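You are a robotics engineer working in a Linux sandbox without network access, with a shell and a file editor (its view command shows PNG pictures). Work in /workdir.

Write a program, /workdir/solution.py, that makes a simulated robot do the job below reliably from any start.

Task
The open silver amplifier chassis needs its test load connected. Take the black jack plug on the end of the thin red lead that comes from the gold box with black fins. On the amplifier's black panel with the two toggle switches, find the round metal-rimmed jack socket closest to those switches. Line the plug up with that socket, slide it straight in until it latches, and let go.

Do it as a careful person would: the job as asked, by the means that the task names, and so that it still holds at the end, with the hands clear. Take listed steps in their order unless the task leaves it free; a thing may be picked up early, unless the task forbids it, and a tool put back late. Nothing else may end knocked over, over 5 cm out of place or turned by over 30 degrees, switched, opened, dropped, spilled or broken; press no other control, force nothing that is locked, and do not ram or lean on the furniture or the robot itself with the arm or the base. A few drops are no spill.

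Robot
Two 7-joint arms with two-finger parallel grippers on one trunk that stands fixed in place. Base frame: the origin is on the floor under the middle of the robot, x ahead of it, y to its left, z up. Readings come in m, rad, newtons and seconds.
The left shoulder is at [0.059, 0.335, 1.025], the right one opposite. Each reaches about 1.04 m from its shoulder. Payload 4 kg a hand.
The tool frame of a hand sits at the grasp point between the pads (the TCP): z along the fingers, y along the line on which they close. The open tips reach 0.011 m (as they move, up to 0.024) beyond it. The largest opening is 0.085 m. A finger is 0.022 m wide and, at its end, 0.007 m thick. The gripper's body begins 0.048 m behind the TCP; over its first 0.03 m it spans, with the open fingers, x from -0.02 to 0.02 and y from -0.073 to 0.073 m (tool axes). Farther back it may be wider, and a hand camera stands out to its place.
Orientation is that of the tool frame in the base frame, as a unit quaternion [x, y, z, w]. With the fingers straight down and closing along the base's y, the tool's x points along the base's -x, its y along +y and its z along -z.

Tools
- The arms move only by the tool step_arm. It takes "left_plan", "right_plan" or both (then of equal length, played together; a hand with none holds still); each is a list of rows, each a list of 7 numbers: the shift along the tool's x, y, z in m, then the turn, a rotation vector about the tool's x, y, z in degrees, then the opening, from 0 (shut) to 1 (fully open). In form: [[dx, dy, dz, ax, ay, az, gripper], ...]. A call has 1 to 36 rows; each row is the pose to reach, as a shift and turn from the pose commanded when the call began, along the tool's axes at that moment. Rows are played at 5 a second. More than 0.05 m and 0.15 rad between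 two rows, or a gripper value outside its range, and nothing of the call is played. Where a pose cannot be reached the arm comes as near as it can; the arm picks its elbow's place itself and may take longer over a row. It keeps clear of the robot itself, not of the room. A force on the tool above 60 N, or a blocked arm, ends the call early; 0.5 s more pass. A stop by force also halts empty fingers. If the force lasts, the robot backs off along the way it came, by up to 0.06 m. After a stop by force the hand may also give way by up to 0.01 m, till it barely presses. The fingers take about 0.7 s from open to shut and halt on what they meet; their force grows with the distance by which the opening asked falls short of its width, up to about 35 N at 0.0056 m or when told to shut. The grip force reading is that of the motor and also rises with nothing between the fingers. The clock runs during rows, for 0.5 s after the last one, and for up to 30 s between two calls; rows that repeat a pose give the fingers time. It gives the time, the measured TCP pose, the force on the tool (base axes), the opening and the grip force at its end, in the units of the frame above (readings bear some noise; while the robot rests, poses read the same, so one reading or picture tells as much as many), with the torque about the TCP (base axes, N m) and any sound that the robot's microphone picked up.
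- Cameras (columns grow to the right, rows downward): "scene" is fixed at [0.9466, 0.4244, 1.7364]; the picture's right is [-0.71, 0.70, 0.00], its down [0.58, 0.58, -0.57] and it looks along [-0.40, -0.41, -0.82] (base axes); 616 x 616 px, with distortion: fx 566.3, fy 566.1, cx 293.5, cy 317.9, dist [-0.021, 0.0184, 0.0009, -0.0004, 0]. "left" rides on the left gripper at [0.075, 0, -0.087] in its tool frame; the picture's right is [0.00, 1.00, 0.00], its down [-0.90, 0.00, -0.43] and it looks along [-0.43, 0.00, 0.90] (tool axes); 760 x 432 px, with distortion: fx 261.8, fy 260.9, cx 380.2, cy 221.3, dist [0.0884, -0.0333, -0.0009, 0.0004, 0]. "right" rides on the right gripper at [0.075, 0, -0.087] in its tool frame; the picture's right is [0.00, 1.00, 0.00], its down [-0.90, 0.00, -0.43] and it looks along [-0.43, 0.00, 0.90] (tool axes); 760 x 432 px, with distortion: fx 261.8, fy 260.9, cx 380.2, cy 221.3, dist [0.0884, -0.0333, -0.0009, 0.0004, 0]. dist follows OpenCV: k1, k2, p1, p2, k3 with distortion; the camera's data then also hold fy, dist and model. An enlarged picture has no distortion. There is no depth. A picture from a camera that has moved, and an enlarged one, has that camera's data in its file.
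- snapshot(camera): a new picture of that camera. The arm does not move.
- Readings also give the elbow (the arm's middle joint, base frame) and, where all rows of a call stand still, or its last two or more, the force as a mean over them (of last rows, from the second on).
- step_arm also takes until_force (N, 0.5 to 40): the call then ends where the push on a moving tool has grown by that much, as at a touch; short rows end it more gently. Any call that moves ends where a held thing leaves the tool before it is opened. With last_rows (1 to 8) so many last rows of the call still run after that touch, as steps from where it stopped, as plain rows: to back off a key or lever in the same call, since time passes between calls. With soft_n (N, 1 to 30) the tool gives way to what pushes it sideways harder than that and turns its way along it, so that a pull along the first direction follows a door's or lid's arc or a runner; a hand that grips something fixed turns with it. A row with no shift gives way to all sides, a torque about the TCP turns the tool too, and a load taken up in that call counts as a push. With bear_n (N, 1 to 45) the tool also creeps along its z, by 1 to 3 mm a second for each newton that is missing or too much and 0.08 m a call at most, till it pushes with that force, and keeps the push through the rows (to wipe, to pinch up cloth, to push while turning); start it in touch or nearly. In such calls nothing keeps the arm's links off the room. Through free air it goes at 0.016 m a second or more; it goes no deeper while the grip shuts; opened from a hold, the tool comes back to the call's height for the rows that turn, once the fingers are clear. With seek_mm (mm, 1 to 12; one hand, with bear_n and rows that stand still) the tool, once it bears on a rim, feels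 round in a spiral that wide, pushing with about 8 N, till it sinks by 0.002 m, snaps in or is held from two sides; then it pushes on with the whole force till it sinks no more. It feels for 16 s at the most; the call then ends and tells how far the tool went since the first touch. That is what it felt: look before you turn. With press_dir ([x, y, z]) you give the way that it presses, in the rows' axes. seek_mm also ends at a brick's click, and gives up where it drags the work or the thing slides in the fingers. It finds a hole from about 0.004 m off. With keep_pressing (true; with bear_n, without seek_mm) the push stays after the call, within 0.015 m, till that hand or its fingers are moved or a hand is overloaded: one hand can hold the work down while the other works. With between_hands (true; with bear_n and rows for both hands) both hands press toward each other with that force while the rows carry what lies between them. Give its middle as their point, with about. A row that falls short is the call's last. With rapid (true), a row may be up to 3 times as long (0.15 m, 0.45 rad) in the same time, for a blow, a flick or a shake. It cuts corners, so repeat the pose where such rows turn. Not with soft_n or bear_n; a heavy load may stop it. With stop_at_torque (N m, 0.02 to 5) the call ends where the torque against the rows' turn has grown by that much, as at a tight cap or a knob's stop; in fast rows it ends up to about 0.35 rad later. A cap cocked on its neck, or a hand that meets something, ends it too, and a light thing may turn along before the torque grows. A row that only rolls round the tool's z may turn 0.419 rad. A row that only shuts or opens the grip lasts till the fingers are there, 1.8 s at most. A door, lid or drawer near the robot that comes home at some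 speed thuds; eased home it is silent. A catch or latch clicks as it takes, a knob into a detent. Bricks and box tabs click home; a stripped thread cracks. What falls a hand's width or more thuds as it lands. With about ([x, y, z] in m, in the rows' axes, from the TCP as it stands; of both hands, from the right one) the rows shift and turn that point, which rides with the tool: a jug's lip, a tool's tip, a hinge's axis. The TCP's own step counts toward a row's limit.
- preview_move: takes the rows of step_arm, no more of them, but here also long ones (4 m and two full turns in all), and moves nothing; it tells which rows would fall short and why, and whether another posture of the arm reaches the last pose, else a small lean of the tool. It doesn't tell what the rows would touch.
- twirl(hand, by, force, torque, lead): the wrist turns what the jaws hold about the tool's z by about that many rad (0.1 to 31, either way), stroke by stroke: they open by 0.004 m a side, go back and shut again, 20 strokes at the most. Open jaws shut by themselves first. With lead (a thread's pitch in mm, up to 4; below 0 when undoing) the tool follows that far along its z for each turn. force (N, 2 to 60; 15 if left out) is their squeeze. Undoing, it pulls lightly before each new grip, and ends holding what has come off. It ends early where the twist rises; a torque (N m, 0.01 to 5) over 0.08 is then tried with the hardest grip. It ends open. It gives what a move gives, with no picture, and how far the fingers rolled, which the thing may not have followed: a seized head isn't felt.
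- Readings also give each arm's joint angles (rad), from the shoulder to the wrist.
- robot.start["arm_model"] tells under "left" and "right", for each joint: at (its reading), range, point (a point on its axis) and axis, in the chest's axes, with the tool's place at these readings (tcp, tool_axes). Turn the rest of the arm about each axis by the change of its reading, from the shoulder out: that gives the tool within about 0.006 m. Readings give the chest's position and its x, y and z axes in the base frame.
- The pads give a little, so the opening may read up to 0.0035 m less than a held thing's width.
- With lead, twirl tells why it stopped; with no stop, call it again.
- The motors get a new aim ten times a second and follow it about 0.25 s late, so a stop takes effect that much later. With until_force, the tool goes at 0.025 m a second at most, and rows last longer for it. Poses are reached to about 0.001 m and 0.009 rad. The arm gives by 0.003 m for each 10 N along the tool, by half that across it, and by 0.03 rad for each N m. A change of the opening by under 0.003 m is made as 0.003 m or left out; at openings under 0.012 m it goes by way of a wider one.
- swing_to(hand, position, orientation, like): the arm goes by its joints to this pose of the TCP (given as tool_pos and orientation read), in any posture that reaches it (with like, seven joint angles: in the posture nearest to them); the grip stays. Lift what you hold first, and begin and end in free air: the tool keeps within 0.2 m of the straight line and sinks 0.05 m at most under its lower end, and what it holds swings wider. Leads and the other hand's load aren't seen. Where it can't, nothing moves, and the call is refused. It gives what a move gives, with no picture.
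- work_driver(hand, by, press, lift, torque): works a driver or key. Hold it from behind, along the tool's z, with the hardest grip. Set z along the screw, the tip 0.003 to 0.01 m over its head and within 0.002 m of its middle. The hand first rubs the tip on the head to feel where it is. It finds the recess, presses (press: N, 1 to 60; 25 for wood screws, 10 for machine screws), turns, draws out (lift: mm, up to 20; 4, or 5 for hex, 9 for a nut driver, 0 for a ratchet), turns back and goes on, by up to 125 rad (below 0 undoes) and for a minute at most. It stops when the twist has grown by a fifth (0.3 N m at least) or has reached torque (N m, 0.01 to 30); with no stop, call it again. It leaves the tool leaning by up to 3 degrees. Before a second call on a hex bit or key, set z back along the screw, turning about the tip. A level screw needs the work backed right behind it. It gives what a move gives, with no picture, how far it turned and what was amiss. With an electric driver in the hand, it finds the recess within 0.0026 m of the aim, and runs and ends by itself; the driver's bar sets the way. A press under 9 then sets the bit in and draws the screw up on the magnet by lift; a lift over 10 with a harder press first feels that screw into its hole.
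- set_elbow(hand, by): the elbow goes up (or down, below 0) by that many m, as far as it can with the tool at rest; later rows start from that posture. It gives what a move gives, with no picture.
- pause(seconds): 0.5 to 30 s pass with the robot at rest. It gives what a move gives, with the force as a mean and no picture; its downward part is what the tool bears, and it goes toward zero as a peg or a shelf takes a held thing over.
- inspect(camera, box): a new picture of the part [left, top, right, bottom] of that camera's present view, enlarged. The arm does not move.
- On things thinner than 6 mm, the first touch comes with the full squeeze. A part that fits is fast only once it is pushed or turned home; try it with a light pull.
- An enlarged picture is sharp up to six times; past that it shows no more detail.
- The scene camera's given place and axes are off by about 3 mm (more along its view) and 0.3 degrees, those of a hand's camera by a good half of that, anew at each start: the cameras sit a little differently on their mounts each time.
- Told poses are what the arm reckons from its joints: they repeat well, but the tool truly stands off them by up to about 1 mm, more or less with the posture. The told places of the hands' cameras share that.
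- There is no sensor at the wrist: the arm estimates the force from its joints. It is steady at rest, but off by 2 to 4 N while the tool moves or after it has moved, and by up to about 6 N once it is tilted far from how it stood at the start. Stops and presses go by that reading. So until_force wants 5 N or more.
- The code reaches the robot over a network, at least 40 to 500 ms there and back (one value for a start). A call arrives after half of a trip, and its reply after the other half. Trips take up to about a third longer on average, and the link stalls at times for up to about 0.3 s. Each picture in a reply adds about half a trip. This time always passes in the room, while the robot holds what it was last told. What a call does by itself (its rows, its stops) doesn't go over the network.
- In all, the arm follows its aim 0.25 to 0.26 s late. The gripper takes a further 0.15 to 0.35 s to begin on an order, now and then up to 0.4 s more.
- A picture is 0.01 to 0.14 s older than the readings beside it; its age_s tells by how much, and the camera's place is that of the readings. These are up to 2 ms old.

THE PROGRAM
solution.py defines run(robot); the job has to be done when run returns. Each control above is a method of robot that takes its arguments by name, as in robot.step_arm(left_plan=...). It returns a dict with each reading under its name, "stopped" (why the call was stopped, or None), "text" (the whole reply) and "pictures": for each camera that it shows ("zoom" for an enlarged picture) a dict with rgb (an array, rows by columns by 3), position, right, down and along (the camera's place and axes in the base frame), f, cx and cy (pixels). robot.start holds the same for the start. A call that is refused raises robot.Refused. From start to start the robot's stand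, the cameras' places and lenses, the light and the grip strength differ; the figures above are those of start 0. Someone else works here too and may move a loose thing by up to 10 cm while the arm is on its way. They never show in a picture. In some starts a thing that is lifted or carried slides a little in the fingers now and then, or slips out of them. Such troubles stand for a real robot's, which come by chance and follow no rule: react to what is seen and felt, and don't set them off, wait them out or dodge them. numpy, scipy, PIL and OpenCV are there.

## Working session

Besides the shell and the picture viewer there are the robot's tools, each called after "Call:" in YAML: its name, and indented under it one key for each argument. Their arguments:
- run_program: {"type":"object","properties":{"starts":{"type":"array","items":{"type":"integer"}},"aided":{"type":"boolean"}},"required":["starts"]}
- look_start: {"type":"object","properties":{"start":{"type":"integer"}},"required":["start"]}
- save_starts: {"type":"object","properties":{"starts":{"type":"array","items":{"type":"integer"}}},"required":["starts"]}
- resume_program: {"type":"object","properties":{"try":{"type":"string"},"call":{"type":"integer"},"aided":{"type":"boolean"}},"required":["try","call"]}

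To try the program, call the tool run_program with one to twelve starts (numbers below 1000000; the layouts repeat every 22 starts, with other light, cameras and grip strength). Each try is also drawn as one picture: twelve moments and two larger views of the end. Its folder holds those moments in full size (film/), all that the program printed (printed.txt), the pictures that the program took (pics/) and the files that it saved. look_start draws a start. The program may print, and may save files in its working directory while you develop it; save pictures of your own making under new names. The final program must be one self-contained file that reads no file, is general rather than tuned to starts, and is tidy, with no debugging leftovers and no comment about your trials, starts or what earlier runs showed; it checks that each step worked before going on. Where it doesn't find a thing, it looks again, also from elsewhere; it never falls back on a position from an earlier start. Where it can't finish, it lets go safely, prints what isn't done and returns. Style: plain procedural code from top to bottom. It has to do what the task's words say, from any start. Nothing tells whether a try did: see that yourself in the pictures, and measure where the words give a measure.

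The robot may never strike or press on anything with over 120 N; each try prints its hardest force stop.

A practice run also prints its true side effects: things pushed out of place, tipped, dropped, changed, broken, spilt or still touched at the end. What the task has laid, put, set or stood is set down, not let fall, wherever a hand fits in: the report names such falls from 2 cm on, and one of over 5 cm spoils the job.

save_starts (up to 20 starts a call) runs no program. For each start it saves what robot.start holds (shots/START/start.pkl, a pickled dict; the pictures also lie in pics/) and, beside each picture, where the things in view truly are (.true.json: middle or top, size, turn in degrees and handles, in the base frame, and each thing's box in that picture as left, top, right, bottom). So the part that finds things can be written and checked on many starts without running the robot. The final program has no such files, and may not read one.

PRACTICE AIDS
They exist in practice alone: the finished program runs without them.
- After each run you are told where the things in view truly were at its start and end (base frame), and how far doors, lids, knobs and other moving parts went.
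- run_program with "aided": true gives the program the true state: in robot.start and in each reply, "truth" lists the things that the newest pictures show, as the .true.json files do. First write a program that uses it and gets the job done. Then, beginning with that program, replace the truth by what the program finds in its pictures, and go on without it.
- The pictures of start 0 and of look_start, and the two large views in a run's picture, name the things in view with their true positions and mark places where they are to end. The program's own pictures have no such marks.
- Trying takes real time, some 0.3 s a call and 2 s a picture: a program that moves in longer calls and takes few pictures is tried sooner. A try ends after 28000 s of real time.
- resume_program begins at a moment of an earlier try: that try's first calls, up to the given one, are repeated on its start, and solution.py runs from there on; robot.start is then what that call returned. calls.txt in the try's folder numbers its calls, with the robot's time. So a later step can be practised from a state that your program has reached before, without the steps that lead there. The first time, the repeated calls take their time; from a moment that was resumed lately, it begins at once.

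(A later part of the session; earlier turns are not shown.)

Call:
run_program:
  starts: [1040,2151,3262,4373,5484,6595,7606,8717,9828,10939,21040,32153]

```text
start 1040: the program ran to its end; ended at 110 s after 83 calls; force stops 0; side effects: none; picture: runs/037_start1040/film.png
truly, at the start (base frame, m): speaker plug middle [0.628, 0.43, 0.752], turned -177.0 degrees; internal speaker jack middle [0.714, -0.274, 0.896], turned -91.0 degrees; fuse cap middle [0.694, -0.15, 0.896], turned -91.0 degrees; amplifier power switch middle [0.689, -0.207, 0.886], turned to -18.0 degrees (shut -18.0, open 18.0); amplifier standby switch middle [0.688, -0.234, 0.892], turned to 18.0 degrees (shut -18.0, open 18.0)
truly, at the end (base frame, m): speaker plug middle [0.694, -0.274, 0.896], turned -90.0 degrees; internal speaker jack middle [0.715, -0.274, 0.896], turned -91.0 degrees; amplifier standby switch middle [0.689, -0.234, 0.892], turned to 18.0 degrees (shut -18.0, open 18.0); amplifier power switch middle [0.69, -0.207, 0.886], turned to -18.0 degrees (shut -18.0, open 18.0); fuse cap middle [0.695, -0.15, 0.896], turned -91.0 degrees; valve shield middle [0.733, -0.268, 0.836], turned -91.0 degrees; valve shield middle [0.731, -0.358, 0.836], turned -91.0 degrees; power valve middle [0.735, -0.183, 0.831], turned -91.0 degrees; valve shield middle [0.729, -0.444, 0.836], turned -91.0 degrees; valve shield middle [0.732, -0.313, 0.836], turned -91.0 degrees; amplifier chassis middle [0.787, -0.281, 0.858], turned -91.0 degrees; valve shield middle [0.728, -0.491, 0.836], turned -91.0 degrees; power valve middle [0.737, -0.113, 0.831], turned -91.0 degrees; valve shield middle [0.726, -0.536, 0.836], turned -91.0 degrees; rectifier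 valve middle [0.739, -0.047, 0.833], turned -91.0 degrees; volume knob middle [0.877, -0.454, 0.89], turned to -140.0 degrees (shut -140.0, open 140.0)
truly, parts that move: amplifier power switch turns from -18 (shut) to 18 (open) degrees: -18 at the start, -18 to -18 on the way, -18 at the end; amplifier standby switch turns from -18 (shut) to 18 (open) degrees: 18 at the start, 18 to 18 on the way, 18 at the end; bass knob turns from -140 (shut) to 140 (open) degrees: -50 at the start, -50 to -50 on the way, -50 at the end; treble knob turns from -140 (shut) to 140 (open) degrees: -50 at the start, -50 to -50 on the way, -50 at the end; reverb knob turns from -140 (shut) to 140 (open) degrees: -50 at the start, -50 to -50 on the way, -50 at the end; volume knob turns from -140 (shut) to 140 (open) degrees: -140 at the start, -140 to -140 on the way, -140 at the end; right power valve retainer turns from 0 (shut) to 14 (open) degrees: -0 at the start, -0 to -0 on the way, -0 at the end; left power valve retainer turns from 0 (shut) to 14 (open) degrees: -0 at the start, -0 to -0 on the way, -0 at the end
The plug is latched in the socket next to the switches.

start 2151: the program ran to its end; ended at 111 s after 83 calls; force stops 0; side effects: none; picture: runs/037_start2151/film.png
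truly, at the start (base frame, m): speaker plug middle [0.628, 0.38, 0.752], turned -177.0 degrees; internal speaker jack middle [0.714, -0.324, 0.896], turned -91.0 degrees
truly, at the end (base frame, m): speaker plug middle [0.694, -0.324, 0.896], turned -91.0 degrees; internal speaker jack middle [0.715, -0.324, 0.896], turned -91.0 degrees; amplifier standby switch middle [0.689, -0.284, 0.892], turned to 18.0 degrees (shut -18.0, open 18.0); amplifier power switch middle [0.69, -0.257, 0.886], turned to -18.0 degrees (shut -18.0, open 18.0); fuse cap middle [0.695, -0.2, 0.896], turned -91.0 degrees; valve shield middle [0.731, -0.408, 0.836], turned -91.0 degrees; valve shield middle [0.733, -0.318, 0.836], turned -91.0 degrees; power valve middle [0.735, -0.233, 0.831], turned -91.0 degrees; valve shield middle [0.729, -0.494, 0.836], turned -91.0 degrees; valve shield middle [0.732, -0.363, 0.836], turned -91.0 degrees; amplifier chassis middle [0.787, -0.331, 0.858], turned -91.0 degrees; valve shield middle [0.727, -0.541, 0.836], turned -91.0 degrees; power valve middle [0.737, -0.163, 0.831], turned -91.0 degrees; valve shield middle [0.726, -0.586, 0.836], turned -91.0 degrees; rectifier valve middle [0.739, -0.097, 0.833], turned -91.0 degrees; treble knob middle [0.881, -0.364, 0.89], turned to -50.0 degrees (shut -140.0, open 140.0)
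truly, parts that move: amplifier standby switch turns from -18 (shut) to 18 (open) degrees: 18 at the start, 18 to 18 on the way, 18 at the end; amplifier power switch turns from -18 (shut) to 18 (open) degrees: -18 at the start, -18 to -18 on the way, -18 at the end; bass knob turns from -140 (shut) to 140 (open) degrees: -50 at the start, -50 to -50 on the way, -50 at the end; reverb knob turns from -140 (shut) to 140 (open) degrees: -50 at the start, -50 to -50 on the way, -50 at the end; treble knob turns from -140 (shut) to 140 (open) degrees: -50 at the start, -50 to -50 on the way, -50 at the end; right power valve retainer turns from 0 (shut) to 14 (open) degrees: -0 at the start, -0 to -0 on the way, -0 at the end; left power valve retainer turns from 0 (shut) to 14 (open) degrees: -0 at the start, -0 to -0 on the way, -0 at the end; rectifier retainer turns from 0 (shut) to 14 (open) degrees: -0 at the start, -0 to -0 on the way, -0 at the end
The plug is latched in the socket next to the switches.

start 3262: the program ran to its end; ended at 111 s after 83 calls; force stops 0; side effects: none; picture: runs/037_start3262/film.png
truly, at the start (base frame, m): speaker plug middle [0.628, 0.43, 0.752], turned -177.0 degrees; internal speaker jack middle [0.714, -0.274, 0.896], turned -91.0 degrees; fuse cap middle [0.694, -0.15, 0.896], turned -91.0 degrees
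truly, at the end (base frame, m): speaker plug middle [0.694, -0.274, 0.896], turned -88.0 degrees; internal speaker jack middle [0.715, -0.274, 0.896], turned -91.0 degrees; amplifier standby switch middle [0.689, -0.234, 0.892], turned to 18.0 degrees (shut -18.0, open 18.0); amplifier power switch middle [0.69, -0.207, 0.886], turned to -18.0 degrees (shut -18.0, open 18.0); fuse cap middle [0.696, -0.15, 0.896], turned -91.0 degrees; valve shield middle [0.731, -0.358, 0.836], turned -91.0 degrees; valve shield middle [0.733, -0.268, 0.836], turned -91.0 degrees; valve shield middle [0.729, -0.444, 0.836], turned -91.0 degrees; power valve middle [0.735, -0.183, 0.831], turned -91.0 degrees; valve shield middle [0.732, -0.313, 0.836], turned -91.0 degrees; valve shield middle [0.728, -0.491, 0.836], turned -91.0 degrees; amplifier chassis middle [0.788, -0.281, 0.858], turned -91.0 degrees; power valve middle [0.737, -0.113, 0.831], turned -91.0 degrees; valve shield middle [0.726, -0.536, 0.836], turned -91.0 degrees; rectifier valve middle [0.739, -0.047, 0.833], turned -91.0 degrees; pine corner stand middle [0.769, -0.507, 0.815], turned -91.0 degrees
truly, parts that move: amplifier standby switch turns from -18 (shut) to 18 (open) degrees: 18 at the start, 18 to 18 on the way, 18 at the end; amplifier power switch turns from -18 (shut) to 18 (open) degrees: -18 at the start, -18 to -18 on the way, -18 at the end; bass knob turns from -140 (shut) to 140 (open) degrees: -50 at the start, -50 to -50 on the way, -50 at the end; reverb knob turns from -140 (shut) to 140 (open) degrees: -50 at the start, -50 to -50 on the way, -50 at the end; right power valve retainer turns from 0 (shut) to 14 (open) degrees: -0 at the start, -0 to -0 on the way, -0 at the end; left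 power valve retainer turns from 0 (shut) to 14 (open) degrees: -0 at the start, -0 to -0 on the way, -0 at the end; rectifier retainer turns from 0 (shut) to 14 (open) degrees: -0 at the start, -0 to -0 on the way, -0 at the end
The plug is latched in the socket next to the switches.

start 4373: the program ran to its end; ended at 142 s after 83 calls; force stops 0; side effects: none; picture: runs/037_start4373/film.png
truly, at the start (base frame, m): speaker plug middle [0.628, 0.38, 0.752], turned -177.0 degrees; internal speaker jack middle [0.714, -0.324, 0.896], turned -91.0 degrees; fuse cap middle [0.694, -0.2, 0.896], turned -91.0 degrees; amplifier power switch middle [0.689, -0.257, 0.886], turned to -18.0 degrees (shut -18.0, open 18.0); amplifier standby switch middle [0.688, -0.284, 0.892], turned to 18.0 degrees (shut -18.0, open 18.0); power valve middle [0.736, -0.163, 0.831], turned -91.0 degrees; power valve middle [0.734, -0.233, 0.831], turned -91.0 degrees; rectifier valve middle [0.737, -0.097, 0.833], turned -91.0 degrees
truly, at the end (base frame, m): speaker plug middle [0.694, -0.324, 0.896], turned -89.0 degrees; internal speaker jack middle [0.715, -0.324, 0.896], turned -91.0 degrees; amplifier standby switch middle [0.689, -0.284, 0.892], turned to 18.0 degrees (shut -18.0, open 18.0); amplifier power switch middle [0.69, -0.257, 0.886], turned to -18.0 degrees (shut -18.0, open 18.0); fuse cap middle [0.696, -0.2, 0.896], turned -91.0 degrees; valve shield middle [0.733, -0.317, 0.836], turned -91.0 degrees; valve shield middle [0.731, -0.408, 0.836], turned -91.0 degrees; power valve middle [0.735, -0.233, 0.831], turned -91.0 degrees; valve shield middle [0.729, -0.494, 0.836], turned -91.0 degrees; valve shield middle [0.732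, -0.363, 0.836], turned -91.0 degrees; amplifier chassis middle [0.788, -0.331, 0.858], turned -91.0 degrees; valve shield middle [0.728, -0.54, 0.836], turned -91.0 degrees; power valve middle [0.737, -0.163, 0.831], turned -91.0 degrees; valve shield middle [0.727, -0.586, 0.836], turned -91.0 degrees; rectifier valve middle [0.739, -0.097, 0.833], turned -91.0 degrees; volume knob middle [0.877, -0.504, 0.89], turned to -140.0 degrees (shut -140.0, open 140.0)
truly, parts that move: amplifier power switch turns from -18 (shut) to 18 (open) degrees: -18 at the start, -18 to -18 on the way, -18 at the end; amplifier standby switch turns from -18 (shut) to 18 (open) degrees: 18 at the start, 18 to 18 on the way, 18 at the end; bass knob turns from -140 (shut) to 140 (open) degrees: -50 at the start, -50 to -50 on the way, -50 at the end; reverb knob turns from -140 (shut) to 140 (open) degrees: -50 at the start, -50 to -50 on the way, -50 at the end; treble knob turns from -140 (shut) to 140 (open) degrees: -50 at the start, -50 to -50 on the way, -50 at the end; right power valve retainer turns from 0 (shut) to 14 (open) degrees: -0 at the start, -0 to -0 on the way, -0 at the end; left power valve retainer turns from 0 (shut) to 14 (open) degrees: -0 at the start, -0 to -0 on the way, -0 at the end; rectifier retainer turns from 0 (shut) to 14 (open) degrees: -0 at the start, -0 to -0 on the way, -0 at the end
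The plug is latched in the socket next to the switches.

start 5484: the program ran to its end; ended at 118 s after 82 calls; force stops 0; side effects: none; picture: runs/037_start5484/film.png
truly, at the start (base frame, m): speaker plug middle [0.628, 0.43, 0.752], turned -177.0 degrees; internal speaker jack middle [0.714, -0.274, 0.896], turned -91.0 degrees; fuse cap middle [0.694, -0.15, 0.896], turned -91.0 degrees; amplifier power switch middle [0.689, -0.207, 0.886], turned to -18.0 degrees (shut -18.0, open 18.0); amplifier standby switch middle [0.688, -0.234, 0.892], turned to 18.0 degrees (shut -18.0, open 18.0); power valve middle [0.736, -0.113, 0.831], turned -91.0 degrees; rectifier valve middle [0.737, -0.047, 0.833], turned -91.0 degrees; power valve middle [0.734, -0.183, 0.831], turned -91.0 degrees; valve shield middle [0.732, -0.268, 0.836], turned -91.0 degrees; amplifier chassis middle [0.786, -0.281, 0.858], turned -91.0 degrees; valve shield middle [0.731, -0.313, 0.836], turned -91.0 degrees
truly, at the end (base frame, m): speaker plug middle [0.694, -0.274, 0.896], turned -91.0 degrees; internal speaker jack middle [0.715, -0.274, 0.896], turned -91.0 degrees; amplifier standby switch middle [0.689, -0.234, 0.892], turned to 18.0 degrees (shut -18.0, open 18.0); amplifier power switch middle [0.69, -0.207, 0.886], turned to -18.0 degrees (shut -18.0, open 18.0); fuse cap middle [0.695, -0.15, 0.896], turned -91.0 degrees; valve shield middle [0.733, -0.267, 0.836], turned -91.0 degrees; power valve middle [0.735, -0.183, 0.831], turned -91.0 degrees; valve shield middle [0.731, -0.358, 0.836], turned -91.0 degrees; valve shield middle [0.728, -0.444, 0.836], turned -91.0 degrees; valve shield middle [0.732, -0.313, 0.836], turned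 -91.0 degrees; amplifier chassis middle [0.787, -0.281, 0.858], turned -91.0 degrees; valve shield middle [0.727, -0.491, 0.836], turned -91.0 degrees; power valve middle [0.737, -0.113, 0.831], turned -91.0 degrees; valve shield middle [0.726, -0.536, 0.836], turned -91.0 degrees; rectifier valve middle [0.738, -0.047, 0.833], turned -91.0 degrees; volume knob middle [0.877, -0.454, 0.89], turned to -140.0 degrees (shut -140.0, open 140.0)
truly, parts that move: amplifier power switch turns from -18 (shut) to 18 (open) degrees: -18 at the start, -18 to -18 on the way, -18 at the end; amplifier standby switch turns from -18 (shut) to 18 (open) degrees: 18 at the start, 18 to 18 on the way, 18 at the end; bass knob turns from -140 (shut) to 140 (open) degrees: -50 at the start, -50 to -50 on the way, -50 at the end; treble knob turns from -140 (shut) to 140 (open) degrees: -50 at the start, -50 to -50 on the way, -50 at the end; reverb knob turns from -140 (shut) to 140 (open) degrees: -50 at the start, -50 to -50 on the way, -50 at the end; volume knob turns from -140 (shut) to 140 (open) degrees: -140 at the start, -140 to -140 on the way, -140 at the end; right power valve retainer turns from 0 (shut) to 14 (open) degrees: -0 at the start, -0 to -0 on the way, -0 at the end; left power valve retainer turns from 0 (shut) to 14 (open) degrees: -0 at the start, -0 to -0 on the way, -0 at the end
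The plug is latched in the socket next to the switches.

start 6595: the program ran to its end; ended at 124 s after 83 calls; force stops 0; side effects: none; picture: runs/037_start6595/film.png
truly, at the start (base frame, m): speaker plug middle [0.628, 0.38, 0.752], turned -177.0 degrees; internal speaker jack middle [0.714, -0.324, 0.896], turned -91.0 degrees; fuse cap middle [0.694, -0.2, 0.896], turned -91.0 degrees; amplifier power switch middle [0.689, -0.257, 0.886], turned to -18.0 degrees (shut -18.0, open 18.0); amplifier standby switch middle [0.688, -0.284, 0.892], turned to 18.0 degrees (shut -18.0, open 18.0); power valve middle [0.736, -0.163, 0.831], turned -91.0 degrees; power valve middle [0.734, -0.233, 0.831], turned -91.0 degrees; rectifier valve middle [0.737, -0.097, 0.833], turned -91.0 degrees
truly, at the end (base frame, m): speaker plug middle [0.694, -0.324, 0.896], turned -88.0 degrees; internal speaker jack middle [0.715, -0.324, 0.896], turned -91.0 degrees; amplifier standby switch middle [0.689, -0.284, 0.892], turned to 18.0 degrees (shut -18.0, open 18.0); amplifier power switch middle [0.69, -0.257, 0.886], turned to -18.0 degrees (shut -18.0, open 18.0); fuse cap middle [0.696, -0.2, 0.896], turned -91.0 degrees; valve shield middle [0.731, -0.408, 0.836], turned -91.0 degrees; valve shield middle [0.733, -0.317, 0.836], turned -91.0 degrees; power valve middle [0.736, -0.233, 0.831], turned -91.0 degrees; valve shield middle [0.729, -0.494, 0.836], turned -91.0 degrees; valve shield middle [0.732, -0.363, 0.836], turned -91.0 degrees; valve shield middle [0.728, -0.54, 0.836], turned -91.0 degrees; amplifier chassis middle [0.788, -0.331, 0.858], turned -91.0 degrees; power valve middle [0.737, -0.163, 0.831], turned -91.0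 degrees; valve shield middle [0.726, -0.586, 0.836], turned -91.0 degrees; rectifier valve middle [0.739, -0.097, 0.833], turned -91.0 degrees; pine corner stand middle [0.769, -0.557, 0.815], turned -91.0 degrees
truly, parts that move: amplifier power switch turns from -18 (shut) to 18 (open) degrees: -18 at the start, -18 to -18 on the way, -18 at the end; amplifier standby switch turns from -18 (shut) to 18 (open) degrees: 18 at the start, 18 to 18 on the way, 18 at the end; reverb knob turns from -140 (shut) to 140 (open) degrees: -50 at the start, -50 to -50 on the way, -50 at the end; right power valve retainer turns from 0 (shut) to 14 (open) degrees: -0 at the start, -0 to -0 on the way, -0 at the end; left power valve retainer turns from 0 (shut) to 14 (open) degrees: -0 at the start, -0 to -0 on the way, -0 at the end; rectifier retainer turns from 0 (shut) to 14 (open) degrees: -0 at the start, -0 to -0 on the way, -0 at the end
The plug is latched in the socket next to the switches.

start 7606: the program ran to its end; ended at 123 s after 83 calls; force stops 0; side effects: none; picture: runs/037_start7606/film.png
truly, at the start (base frame, m): speaker plug middle [0.628, 0.33, 0.752], turned -177.0 degrees; fuse cap middle [0.694, -0.25, 0.896], turned -91.0 degrees
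truly, at the end (base frame, m): speaker plug middle [0.694, -0.374, 0.896], turned -91.0 degrees; internal speaker jack middle [0.715, -0.374, 0.896], turned -91.0 degrees; amplifier standby switch middle [0.689, -0.334, 0.892], turned to 18.0 degrees (shut -18.0, open 18.0); amplifier power switch middle [0.69, -0.307, 0.886], turned to -18.0 degrees (shut -18.0, open 18.0); fuse cap middle [0.695, -0.25, 0.896], turned -91.0 degrees; power valve middle [0.735, -0.283, 0.831], turned -91.0 degrees; valve shield middle [0.733, -0.368, 0.836], turned -91.0 degrees; valve shield middle [0.731, -0.458, 0.836], turned -91.0 degrees; power valve middle [0.737, -0.213, 0.831], turned -91.0 degrees; valve shield middle [0.729, -0.544, 0.836], turned -91.0 degrees; valve shield middle [0.732, -0.413, 0.836], turned -91.0 degrees; amplifier chassis middle [0.787, -0.381, 0.858], turned -91.0 degrees; valve shield middle [0.727, -0.591, 0.836], turned -91.0 degrees; rectifier valve middle [0.739, -0.147, 0.833], turned -91.0 degrees; valve shield middle [0.726, -0.636, 0.836], turned -91.0 degrees; treble knob middle [0.881, -0.414, 0.89], turned to -50.0 degrees (shut -140.0, open 140.0)
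truly, parts that move: amplifier power switch turns from -18 (shut) to 18 (open) degrees: -18 at the start, -18 to -18 on the way, -18 at the end; amplifier standby switch turns from -18 (shut) to 18 (open) degrees: 18 at the start, 18 to 18 on the way, 18 at the end; reverb knob turns from -140 (shut) to 140 (open) degrees: -50 at the start, -50 to -50 on the way, -50 at the end; bass knob turns from -140 (shut) to 140 (open) degrees: -50 at the start, -50 to -50 on the way, -50 at the end; treble knob turns from -140 (shut) to 140 (open) degrees: -50 at the start, -50 to -50 on the way, -50 at the end; right power valve retainer turns from 0 (shut) to 14 (open) degrees: -0 at the start, -0 to -0 on the way, -0 at the end; left power valve retainer turns from 0 (shut) to 14 (open) degrees: -0 at the start, -0 to -0 on the way, -0 at the end; rectifier retainer turns from 0 (shut) to 14 (open) degrees: -0 at the start, -0 to -0 on the way, -0 at the end
The plug is latched in the socket next to the switches.

start 8717: the program ran to its end; ended at 127 s after 83 calls; force stops 0; side effects: none; picture: runs/037_start8717/film.png
truly, at the start (base frame, m): speaker plug middle [0.628, 0.38, 0.752], turned -177.0 degrees; internal speaker jack middle [0.714, -0.324, 0.896], turned -91.0 degrees; fuse cap middle [0.694, -0.2, 0.896], turned -91.0 degrees
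truly, at the end (base frame, m): speaker plug middle [0.694, -0.324, 0.896], turned -89.0 degrees; internal speaker jack middle [0.715, -0.324, 0.896], turned -91.0 degrees; amplifier standby switch middle [0.689, -0.284, 0.892], turned to 18.0 degrees (shut -18.0, open 18.0); amplifier power switch middle [0.69, -0.257, 0.886], turned to -18.0 degrees (shut -18.0, open 18.0); fuse cap middle [0.695, -0.2, 0.896], turned -91.0 degrees; valve shield middle [0.733, -0.318, 0.836], turned -91.0 degrees; valve shield middle [0.731, -0.408, 0.836], turned -91.0 degrees; power valve middle [0.735, -0.233, 0.831], turned -91.0 degrees; valve shield middle [0.729, -0.494, 0.836], turned -91.0 degrees; valve shield middle [0.732, -0.363, 0.836], turned -91.0 degrees; amplifier chassis middle [0.787, -0.331, 0.858], turned -91.0 degrees; valve shield middle [0.727, -0.541, 0.836], turned -91.0 degrees; power valve middle [0.737, -0.163, 0.831], turned -91.0 degrees; valve shield middle [0.726, -0.586, 0.836], turned -91.0 degrees; rectifier valve middle [0.739, -0.097, 0.833], turned -91.0 degrees; treble knob middle [0.881, -0.365, 0.89], turned to -50.0 degrees (shut -140.0, open 140.0)
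truly, parts that move: amplifier standby switch turns from -18 (shut) to 18 (open) degrees: 18 at the start, 18 to 18 on the way, 18 at the end; amplifier power switch turns from -18 (shut) to 18 (open) degrees: -18 at the start, -18 to -18 on the way, -18 at the end; bass knob turns from -140 (shut) to 140 (open) degrees: -50 at the start, -50 to -50 on the way, -50 at the end; reverb knob turns from -140 (shut) to 140 (open) degrees: -50 at the start, -50 to -50 on the way, -50 at the end; treble knob turns from -140 (shut) to 140 (open) degrees: -50 at the start, -50 to -50 on the way, -50 at the end; right power valve retainer turns from 0 (shut) to 14 (open) degrees: -0 at the start, -0 to -0 on the way, -0 at the end; left power valve retainer turns from 0 (shut) to 14 (open) degrees: -0 at the start, -0 to -0 on the way, -0 at the end; rectifier retainer turns from 0 (shut) to 14 (open) degrees: -0 at the start, -0 to -0 on the way, -0 at the end
The plug is latched in the socket next to the switches.

start 9828: the program ran to its end; ended at 110 s after 83 calls; force stops 0; side effects: none; picture: runs/037_start9828/film.png
truly, at the start (base frame, m): speaker plug middle [0.628, 0.33, 0.752], turned -177.0 degrees; internal speaker jack middle [0.714, -0.374, 0.896], turned -91.0 degrees
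truly, at the end (base frame, m): speaker plug middle [0.694, -0.374, 0.896], turned -91.0 degrees; internal speaker jack middle [0.715, -0.374, 0.896], turned -91.0 degrees; amplifier standby switch middle [0.689, -0.334, 0.892], turned to 18.0 degrees (shut -18.0, open 18.0); amplifier power switch middle [0.69, -0.307, 0.886], turned to -18.0 degrees (shut -18.0, open 18.0); fuse cap middle [0.695, -0.25, 0.896], turned -91.0 degrees; power valve middle [0.735, -0.283, 0.831], turned -91.0 degrees; valve shield middle [0.733, -0.368, 0.836], turned -91.0 degrees; valve shield middle [0.731, -0.458, 0.836], turned -91.0 degrees; power valve middle [0.737, -0.213, 0.831], turned -91.0 degrees; valve shield middle [0.729, -0.544, 0.836], turned -91.0 degrees; valve shield middle [0.732, -0.413, 0.836], turned -91.0 degrees; amplifier chassis middle [0.787, -0.381, 0.858], turned -91.0 degrees; valve shield middle [0.728, -0.591, 0.836], turned -91.0 degrees; rectifier valve middle [0.739, -0.147, 0.833], turned -91.0 degrees; valve shield middle [0.726, -0.636, 0.836], turned -91.0 degrees; bass knob middle [0.883, -0.315, 0.89], turned to -50.0 degrees (shut -140.0, open 140.0)
truly, parts that move: amplifier power switch turns from -18 (shut) to 18 (open) degrees: -18 at the start, -18 to -18 on the way, -18 at the end; amplifier standby switch turns from -18 (shut) to 18 (open) degrees: 18 at the start, 18 to 18 on the way, 18 at the end; reverb knob turns from -140 (shut) to 140 (open) degrees: -50 at the start, -50 to -50 on the way, -50 at the end; bass knob turns from -140 (shut) to 140 (open) degrees: -50 at the start, -50 to -50 on the way, -50 at the end; treble knob turns from -140 (shut) to 140 (open) degrees: -50 at the start, -50 to -50 on the way, -50 at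 the end; right power valve retainer turns from 0 (shut) to 14 (open) degrees: -0 at the start, -0 to -0 on the way, -0 at the end; left power valve retainer turns from 0 (shut) to 14 (open) degrees: -0 at the start, -0 to -0 on the way, -0 at the end; rectifier retainer turns from 0 (shut) to 14 (open) degrees: -0 at the start, -0 to -0 on the way, -0 at the end
The plug is latched in the socket next to the switches.

start 10939: the program ran to its end; ended at 147 s after 83 calls; force stops 0; side effects: none; picture: runs/037_start10939/film.png
truly, at the start (base frame, m): speaker plug middle [0.628, 0.38, 0.752], turned -177.0 degrees; internal speaker jack middle [0.714, -0.324, 0.896], turned -91.0 degrees; fuse cap middle [0.694, -0.2, 0.896], turned -91.0 degrees; amplifier power switch middle [0.689, -0.257, 0.886], turned to -18.0 degrees (shut -18.0, open 18.0); amplifier standby switch middle [0.688, -0.284, 0.892], turned to 18.0 degrees (shut -18.0, open 18.0); power valve middle [0.734, -0.233, 0.831], turned -91.0 degrees; power valve middle [0.736, -0.163, 0.831], turned -91.0 degrees; valve shield middle [0.732, -0.318, 0.836], turned -91.0 degrees; rectifier valve middle [0.737, -0.097, 0.833], turned -91.0 degrees
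truly, at the end (base frame, m): speaker plug middle [0.694, -0.324, 0.896], turned -92.0 degrees; internal speaker jack middle [0.715, -0.324, 0.896], turned -91.0 degrees; amplifier standby switch middle [0.689, -0.284, 0.892], turned to 18.0 degrees (shut -18.0, open 18.0); amplifier power switch middle [0.69, -0.257, 0.886], turned to -18.0 degrees (shut -18.0, open 18.0); fuse cap middle [0.695, -0.2, 0.896], turned -91.0 degrees; power valve middle [0.735, -0.233, 0.831], turned -91.0 degrees; valve shield middle [0.731, -0.408, 0.836], turned -91.0 degrees; valve shield middle [0.733, -0.318, 0.836], turned -91.0 degrees; valve shield middle [0.729, -0.494, 0.836], turned -91.0 degrees; valve shield middle [0.732, -0.363, 0.836], turned -91.0 degrees; amplifier chassis middle [0.787, -0.331, 0.858], turned -91.0 degrees; power valve middle [0.737, -0.163, 0.831], turned -91.0 degrees; valve shield middle [0.728, -0.541, 0.836], turned -91.0 degrees; valve shield middle [0.726, -0.586, 0.836], turned -91.0 degrees; rectifier valve middle [0.739, -0.097, 0.833], turned -91.0 degrees; pine corner stand middle [0.769, -0.557, 0.815], turned -91.0 degrees
truly, parts that move: amplifier power switch turns from -18 (shut) to 18 (open) degrees: -18 at the start, -18 to -18 on the way, -18 at the end; amplifier standby switch turns from -18 (shut) to 18 (open) degrees: 18 at the start, 18 to 18 on the way, 18 at the end; reverb knob turns from -140 (shut) to 140 (open) degrees: -50 at the start, -50 to -50 on the way, -50 at the end; right power valve retainer turns from 0 (shut) to 14 (open) degrees: -0 at the start, -0 to -0 on the way, -0 at the end; left power valve retainer turns from 0 (shut) to 14 (open) degrees: -0 at the start, -0 to -0 on the way, -0 at the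 end; rectifier retainer turns from 0 (shut) to 14 (open) degrees: -0 at the start, -0 to -0 on the way, -0 at the end
The plug is latched in the socket next to the switches.

start 21040: the program ran to its end; ended at 116 s after 84 calls; force stops 0; side effects: none; picture: runs/037_start21040/film.png
truly, at the start (base frame, m): speaker plug middle [0.628, 0.38, 0.752], turned -177.0 degrees; internal speaker jack middle [0.714, -0.324, 0.896], turned -91.0 degrees; fuse cap middle [0.694, -0.2, 0.896], turned -91.0 degrees; amplifier power switch middle [0.689, -0.257, 0.886], turned to -18.0 degrees (shut -18.0, open 18.0); amplifier standby switch middle [0.688, -0.284, 0.892], turned to 18.0 degrees (shut -18.0, open 18.0); power valve middle [0.736, -0.163, 0.831], turned -91.0 degrees; rectifier valve middle [0.737, -0.097, 0.833], turned -91.0 degrees; power valve middle [0.734, -0.233, 0.831], turned -91.0 degrees; speaker lead middle [0.674, 0.235, 0.748]
truly, at the end (base frame, m): speaker plug middle [0.695, -0.324, 0.896], turned -91.0 degrees; internal speaker jack middle [0.716, -0.324, 0.896], turned -91.0 degrees; amplifier standby switch middle [0.69, -0.284, 0.892], turned to 18.0 degrees (shut -18.0, open 18.0); amplifier power switch middle [0.69, -0.257, 0.886], turned to -18.0 degrees (shut -18.0, open 18.0); fuse cap middle [0.696, -0.2, 0.896], turned -91.0 degrees; power valve middle [0.736, -0.233, 0.831], turned -91.0 degrees; valve shield middle [0.734, -0.318, 0.836], turned -91.0 degrees; valve shield middle [0.731, -0.408, 0.836], turned -91.0 degrees; amplifier chassis middle [0.788, -0.331, 0.858], turned -91.0 degrees; valve shield middle [0.729, -0.494, 0.836], turned -91.0 degrees; valve shield middle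 [0.733, -0.363, 0.836], turned -91.0 degrees; power valve middle [0.738, -0.163, 0.831], turned -91.0 degrees; valve shield middle [0.728, -0.541, 0.836], turned -92.0 degrees; valve shield middle [0.727, -0.586, 0.836], turned -91.0 degrees; rectifier valve middle [0.739, -0.097, 0.833], turned -91.0 degrees; bass knob middle [0.884, -0.265, 0.89], turned to -50.0 degrees (shut -140.0, open 140.0)
truly, parts that move: amplifier power switch turns from -18 (shut) to 18 (open) degrees: -18 at the start, -18 to -18 on the way, -18 at the end; amplifier standby switch turns from -18 (shut) to 18 (open) degrees: 18 at the start, 18 to 18 on the way, 18 at the end; bass knob turns from -140 (shut) to 140 (open) degrees: -50 at the start, -50 to -50 on the way, -50 at the end; reverb knob turns from -140 (shut) to 140 (open) degrees: -50 at the start, -50 to -50 on the way, -50 at the end; treble knob turns from -140 (shut) to 140 (open) degrees: -50 at the start, -50 to -50 on the way, -50 at the end; right power valve retainer turns from 0 (shut) to 14 (open) degrees: -0 at the start, -0 to -0 on the way, -0 at the end; left power valve retainer turns from 0 (shut) to 14 (open) degrees: -0 at the start, -0 to -0 on the way, -0 at the end; rectifier retainer turns from 0 (shut) to 14 (open) degrees: -0 at the start, -0 to -0 on the way, -0 at the end
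The plug is latched in the socket next to the switches.

start 32153: the program ran to its end; ended at 140 s after 83 calls; force stops 0; side effects: none; picture: runs/037_start32153/film.png
truly, at the start (base frame, m): speaker plug middle [0.628, 0.38, 0.752], turned -177.0 degrees; internal speaker jack middle [0.714, -0.324, 0.896], turned -91.0 degrees; fuse cap middle [0.694, -0.2, 0.896], turned -91.0 degrees; amplifier power switch middle [0.689, -0.257, 0.886], turned to -18.0 degrees (shut -18.0, open 18.0); amplifier standby switch middle [0.688, -0.284, 0.892], turned to 18.0 degrees (shut -18.0, open 18.0); power valve middle [0.736, -0.163, 0.831], turned -91.0 degrees; power valve middle [0.734, -0.233, 0.831], turned -91.0 degrees
truly, at the end (base frame, m): speaker plug middle [0.694, -0.324, 0.896], turned -90.0 degrees; internal speaker jack middle [0.715, -0.324, 0.896], turned -91.0 degrees; amplifier standby switch middle [0.689, -0.284, 0.892], turned to 18.0 degrees (shut -18.0, open 18.0); amplifier power switch middle [0.69, -0.257, 0.886], turned to -18.0 degrees (shut -18.0, open 18.0); fuse cap middle [0.695, -0.2, 0.896], turned -91.0 degrees; valve shield middle [0.733, -0.318, 0.836], turned -91.0 degrees; valve shield middle [0.731, -0.408, 0.836], turned -91.0 degrees; power valve middle [0.735, -0.233, 0.831], turned -91.0 degrees; valve shield middle [0.729, -0.494, 0.836], turned -91.0 degrees; valve shield middle [0.732, -0.363, 0.836], turned -91.0 degrees; amplifier chassis middle [0.787, -0.331, 0.858], turned -91.0 degrees; valve shield middle [0.728, -0.541, 0.836], turned -91.0 degrees; power valve middle [0.737, -0.163, 0.831], turned -91.0 degrees; valve shield middle [0.726, -0.586, 0.836], turned -91.0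 degrees; rectifier valve middle [0.739, -0.097, 0.833], turned -91.0 degrees; treble knob middle [0.881, -0.364, 0.89], turned to -50.0 degrees (shut -140.0, open 140.0)
truly, parts that move: amplifier power switch turns from -18 (shut) to 18 (open) degrees: -18 at the start, -18 to -18 on the way, -18 at the end; amplifier standby switch turns from -18 (shut) to 18 (open) degrees: 18 at the start, 18 to 18 on the way, 18 at the end; bass knob turns from -140 (shut) to 140 (open) degrees: -50 at the start, -50 to -50 on the way, -50 at the end; reverb knob turns from -140 (shut) to 140 (open) degrees: -50 at the start, -50 to -50 on the way, -50 at the end; treble knob turns from -140 (shut) to 140 (open) degrees: -50 at the start, -50 to -50 on the way, -50 at the end; right power valve retainer turns from 0 (shut) to 14 (open) degrees: -0 at the start, -0 to -0 on the way, -0 at the end; left power valve retainer turns from 0 (shut) to 14 (open) degrees: -0 at the start, -0 to -0 on the way, -0 at the end; rectifier retainer turns from 0 (shut) to 14 (open) degrees: -0 at the start, -0 to -0 on the way, -0 at the end
The plug is latched in the socket next to the switches.
```

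View /workdir/runs/037_start6595/film.png

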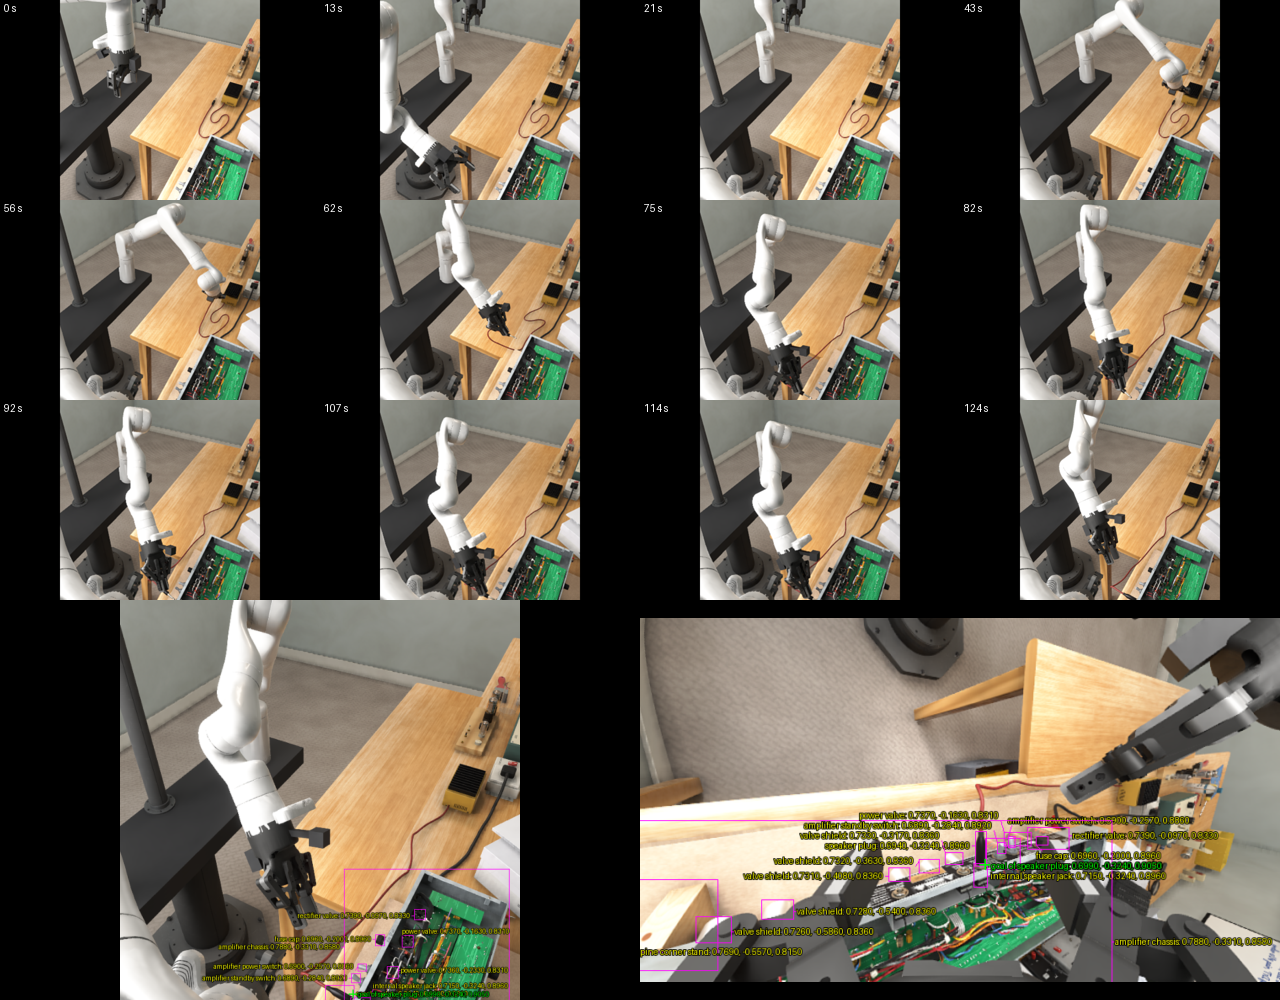

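```bash
cd /workdir && grep -h "short left" runs/03[236]_*/dbg.txt | grep -v "force on the tool changed" | head; echo ---; grep -h "short right" runs/03[236]_*/dbg.txt | sort | uniq | head -5; ls runs/037_start6595/pics | tail -4; ls runs/037_start6595/film | tail -5; for s in 5484 21040; do echo == $s; awk '{print $4}' runs/037_start$s/calls.txt | tail -14 | tr '\n' ' '; done
```

```text
  short left [ 0.591 -0.358  0.912] [ 0.0001  0.0003 -0.004 ] None
---
  short right [ 0.578 -0.322  0.925] [-0.001   0.0074  0.0046] None
  short right [ 0.58  -0.318  1.077] [-0.0005  0.0054 -0.0001] None
  short right [ 0.604 -0.488  1.02 ] [-0.0008  0.004   0.0005] None
  short right [ 0.605 -0.485  1.021] [-0.0026  0.0047  0.0018] None
  short right [ 0.607 -0.484  1.023] [-0.0023  0.0068  0.0042] None
099_right.json
099_right.png
100_zoom.json
100_zoom.png
07_82s.png
08_92s.png
09_107s.png
10_114s.png
11_124s.png
== 5484
step_arm pause step_arm pause step_arm step_arm step_arm step_arm swing_to step_arm step_arm step_arm snapshot inspect == 21040
step_arm pause step_arm step_arm step_arm step_arm step_arm step_arm swing_to step_arm step_arm step_arm snapshot inspect 
```

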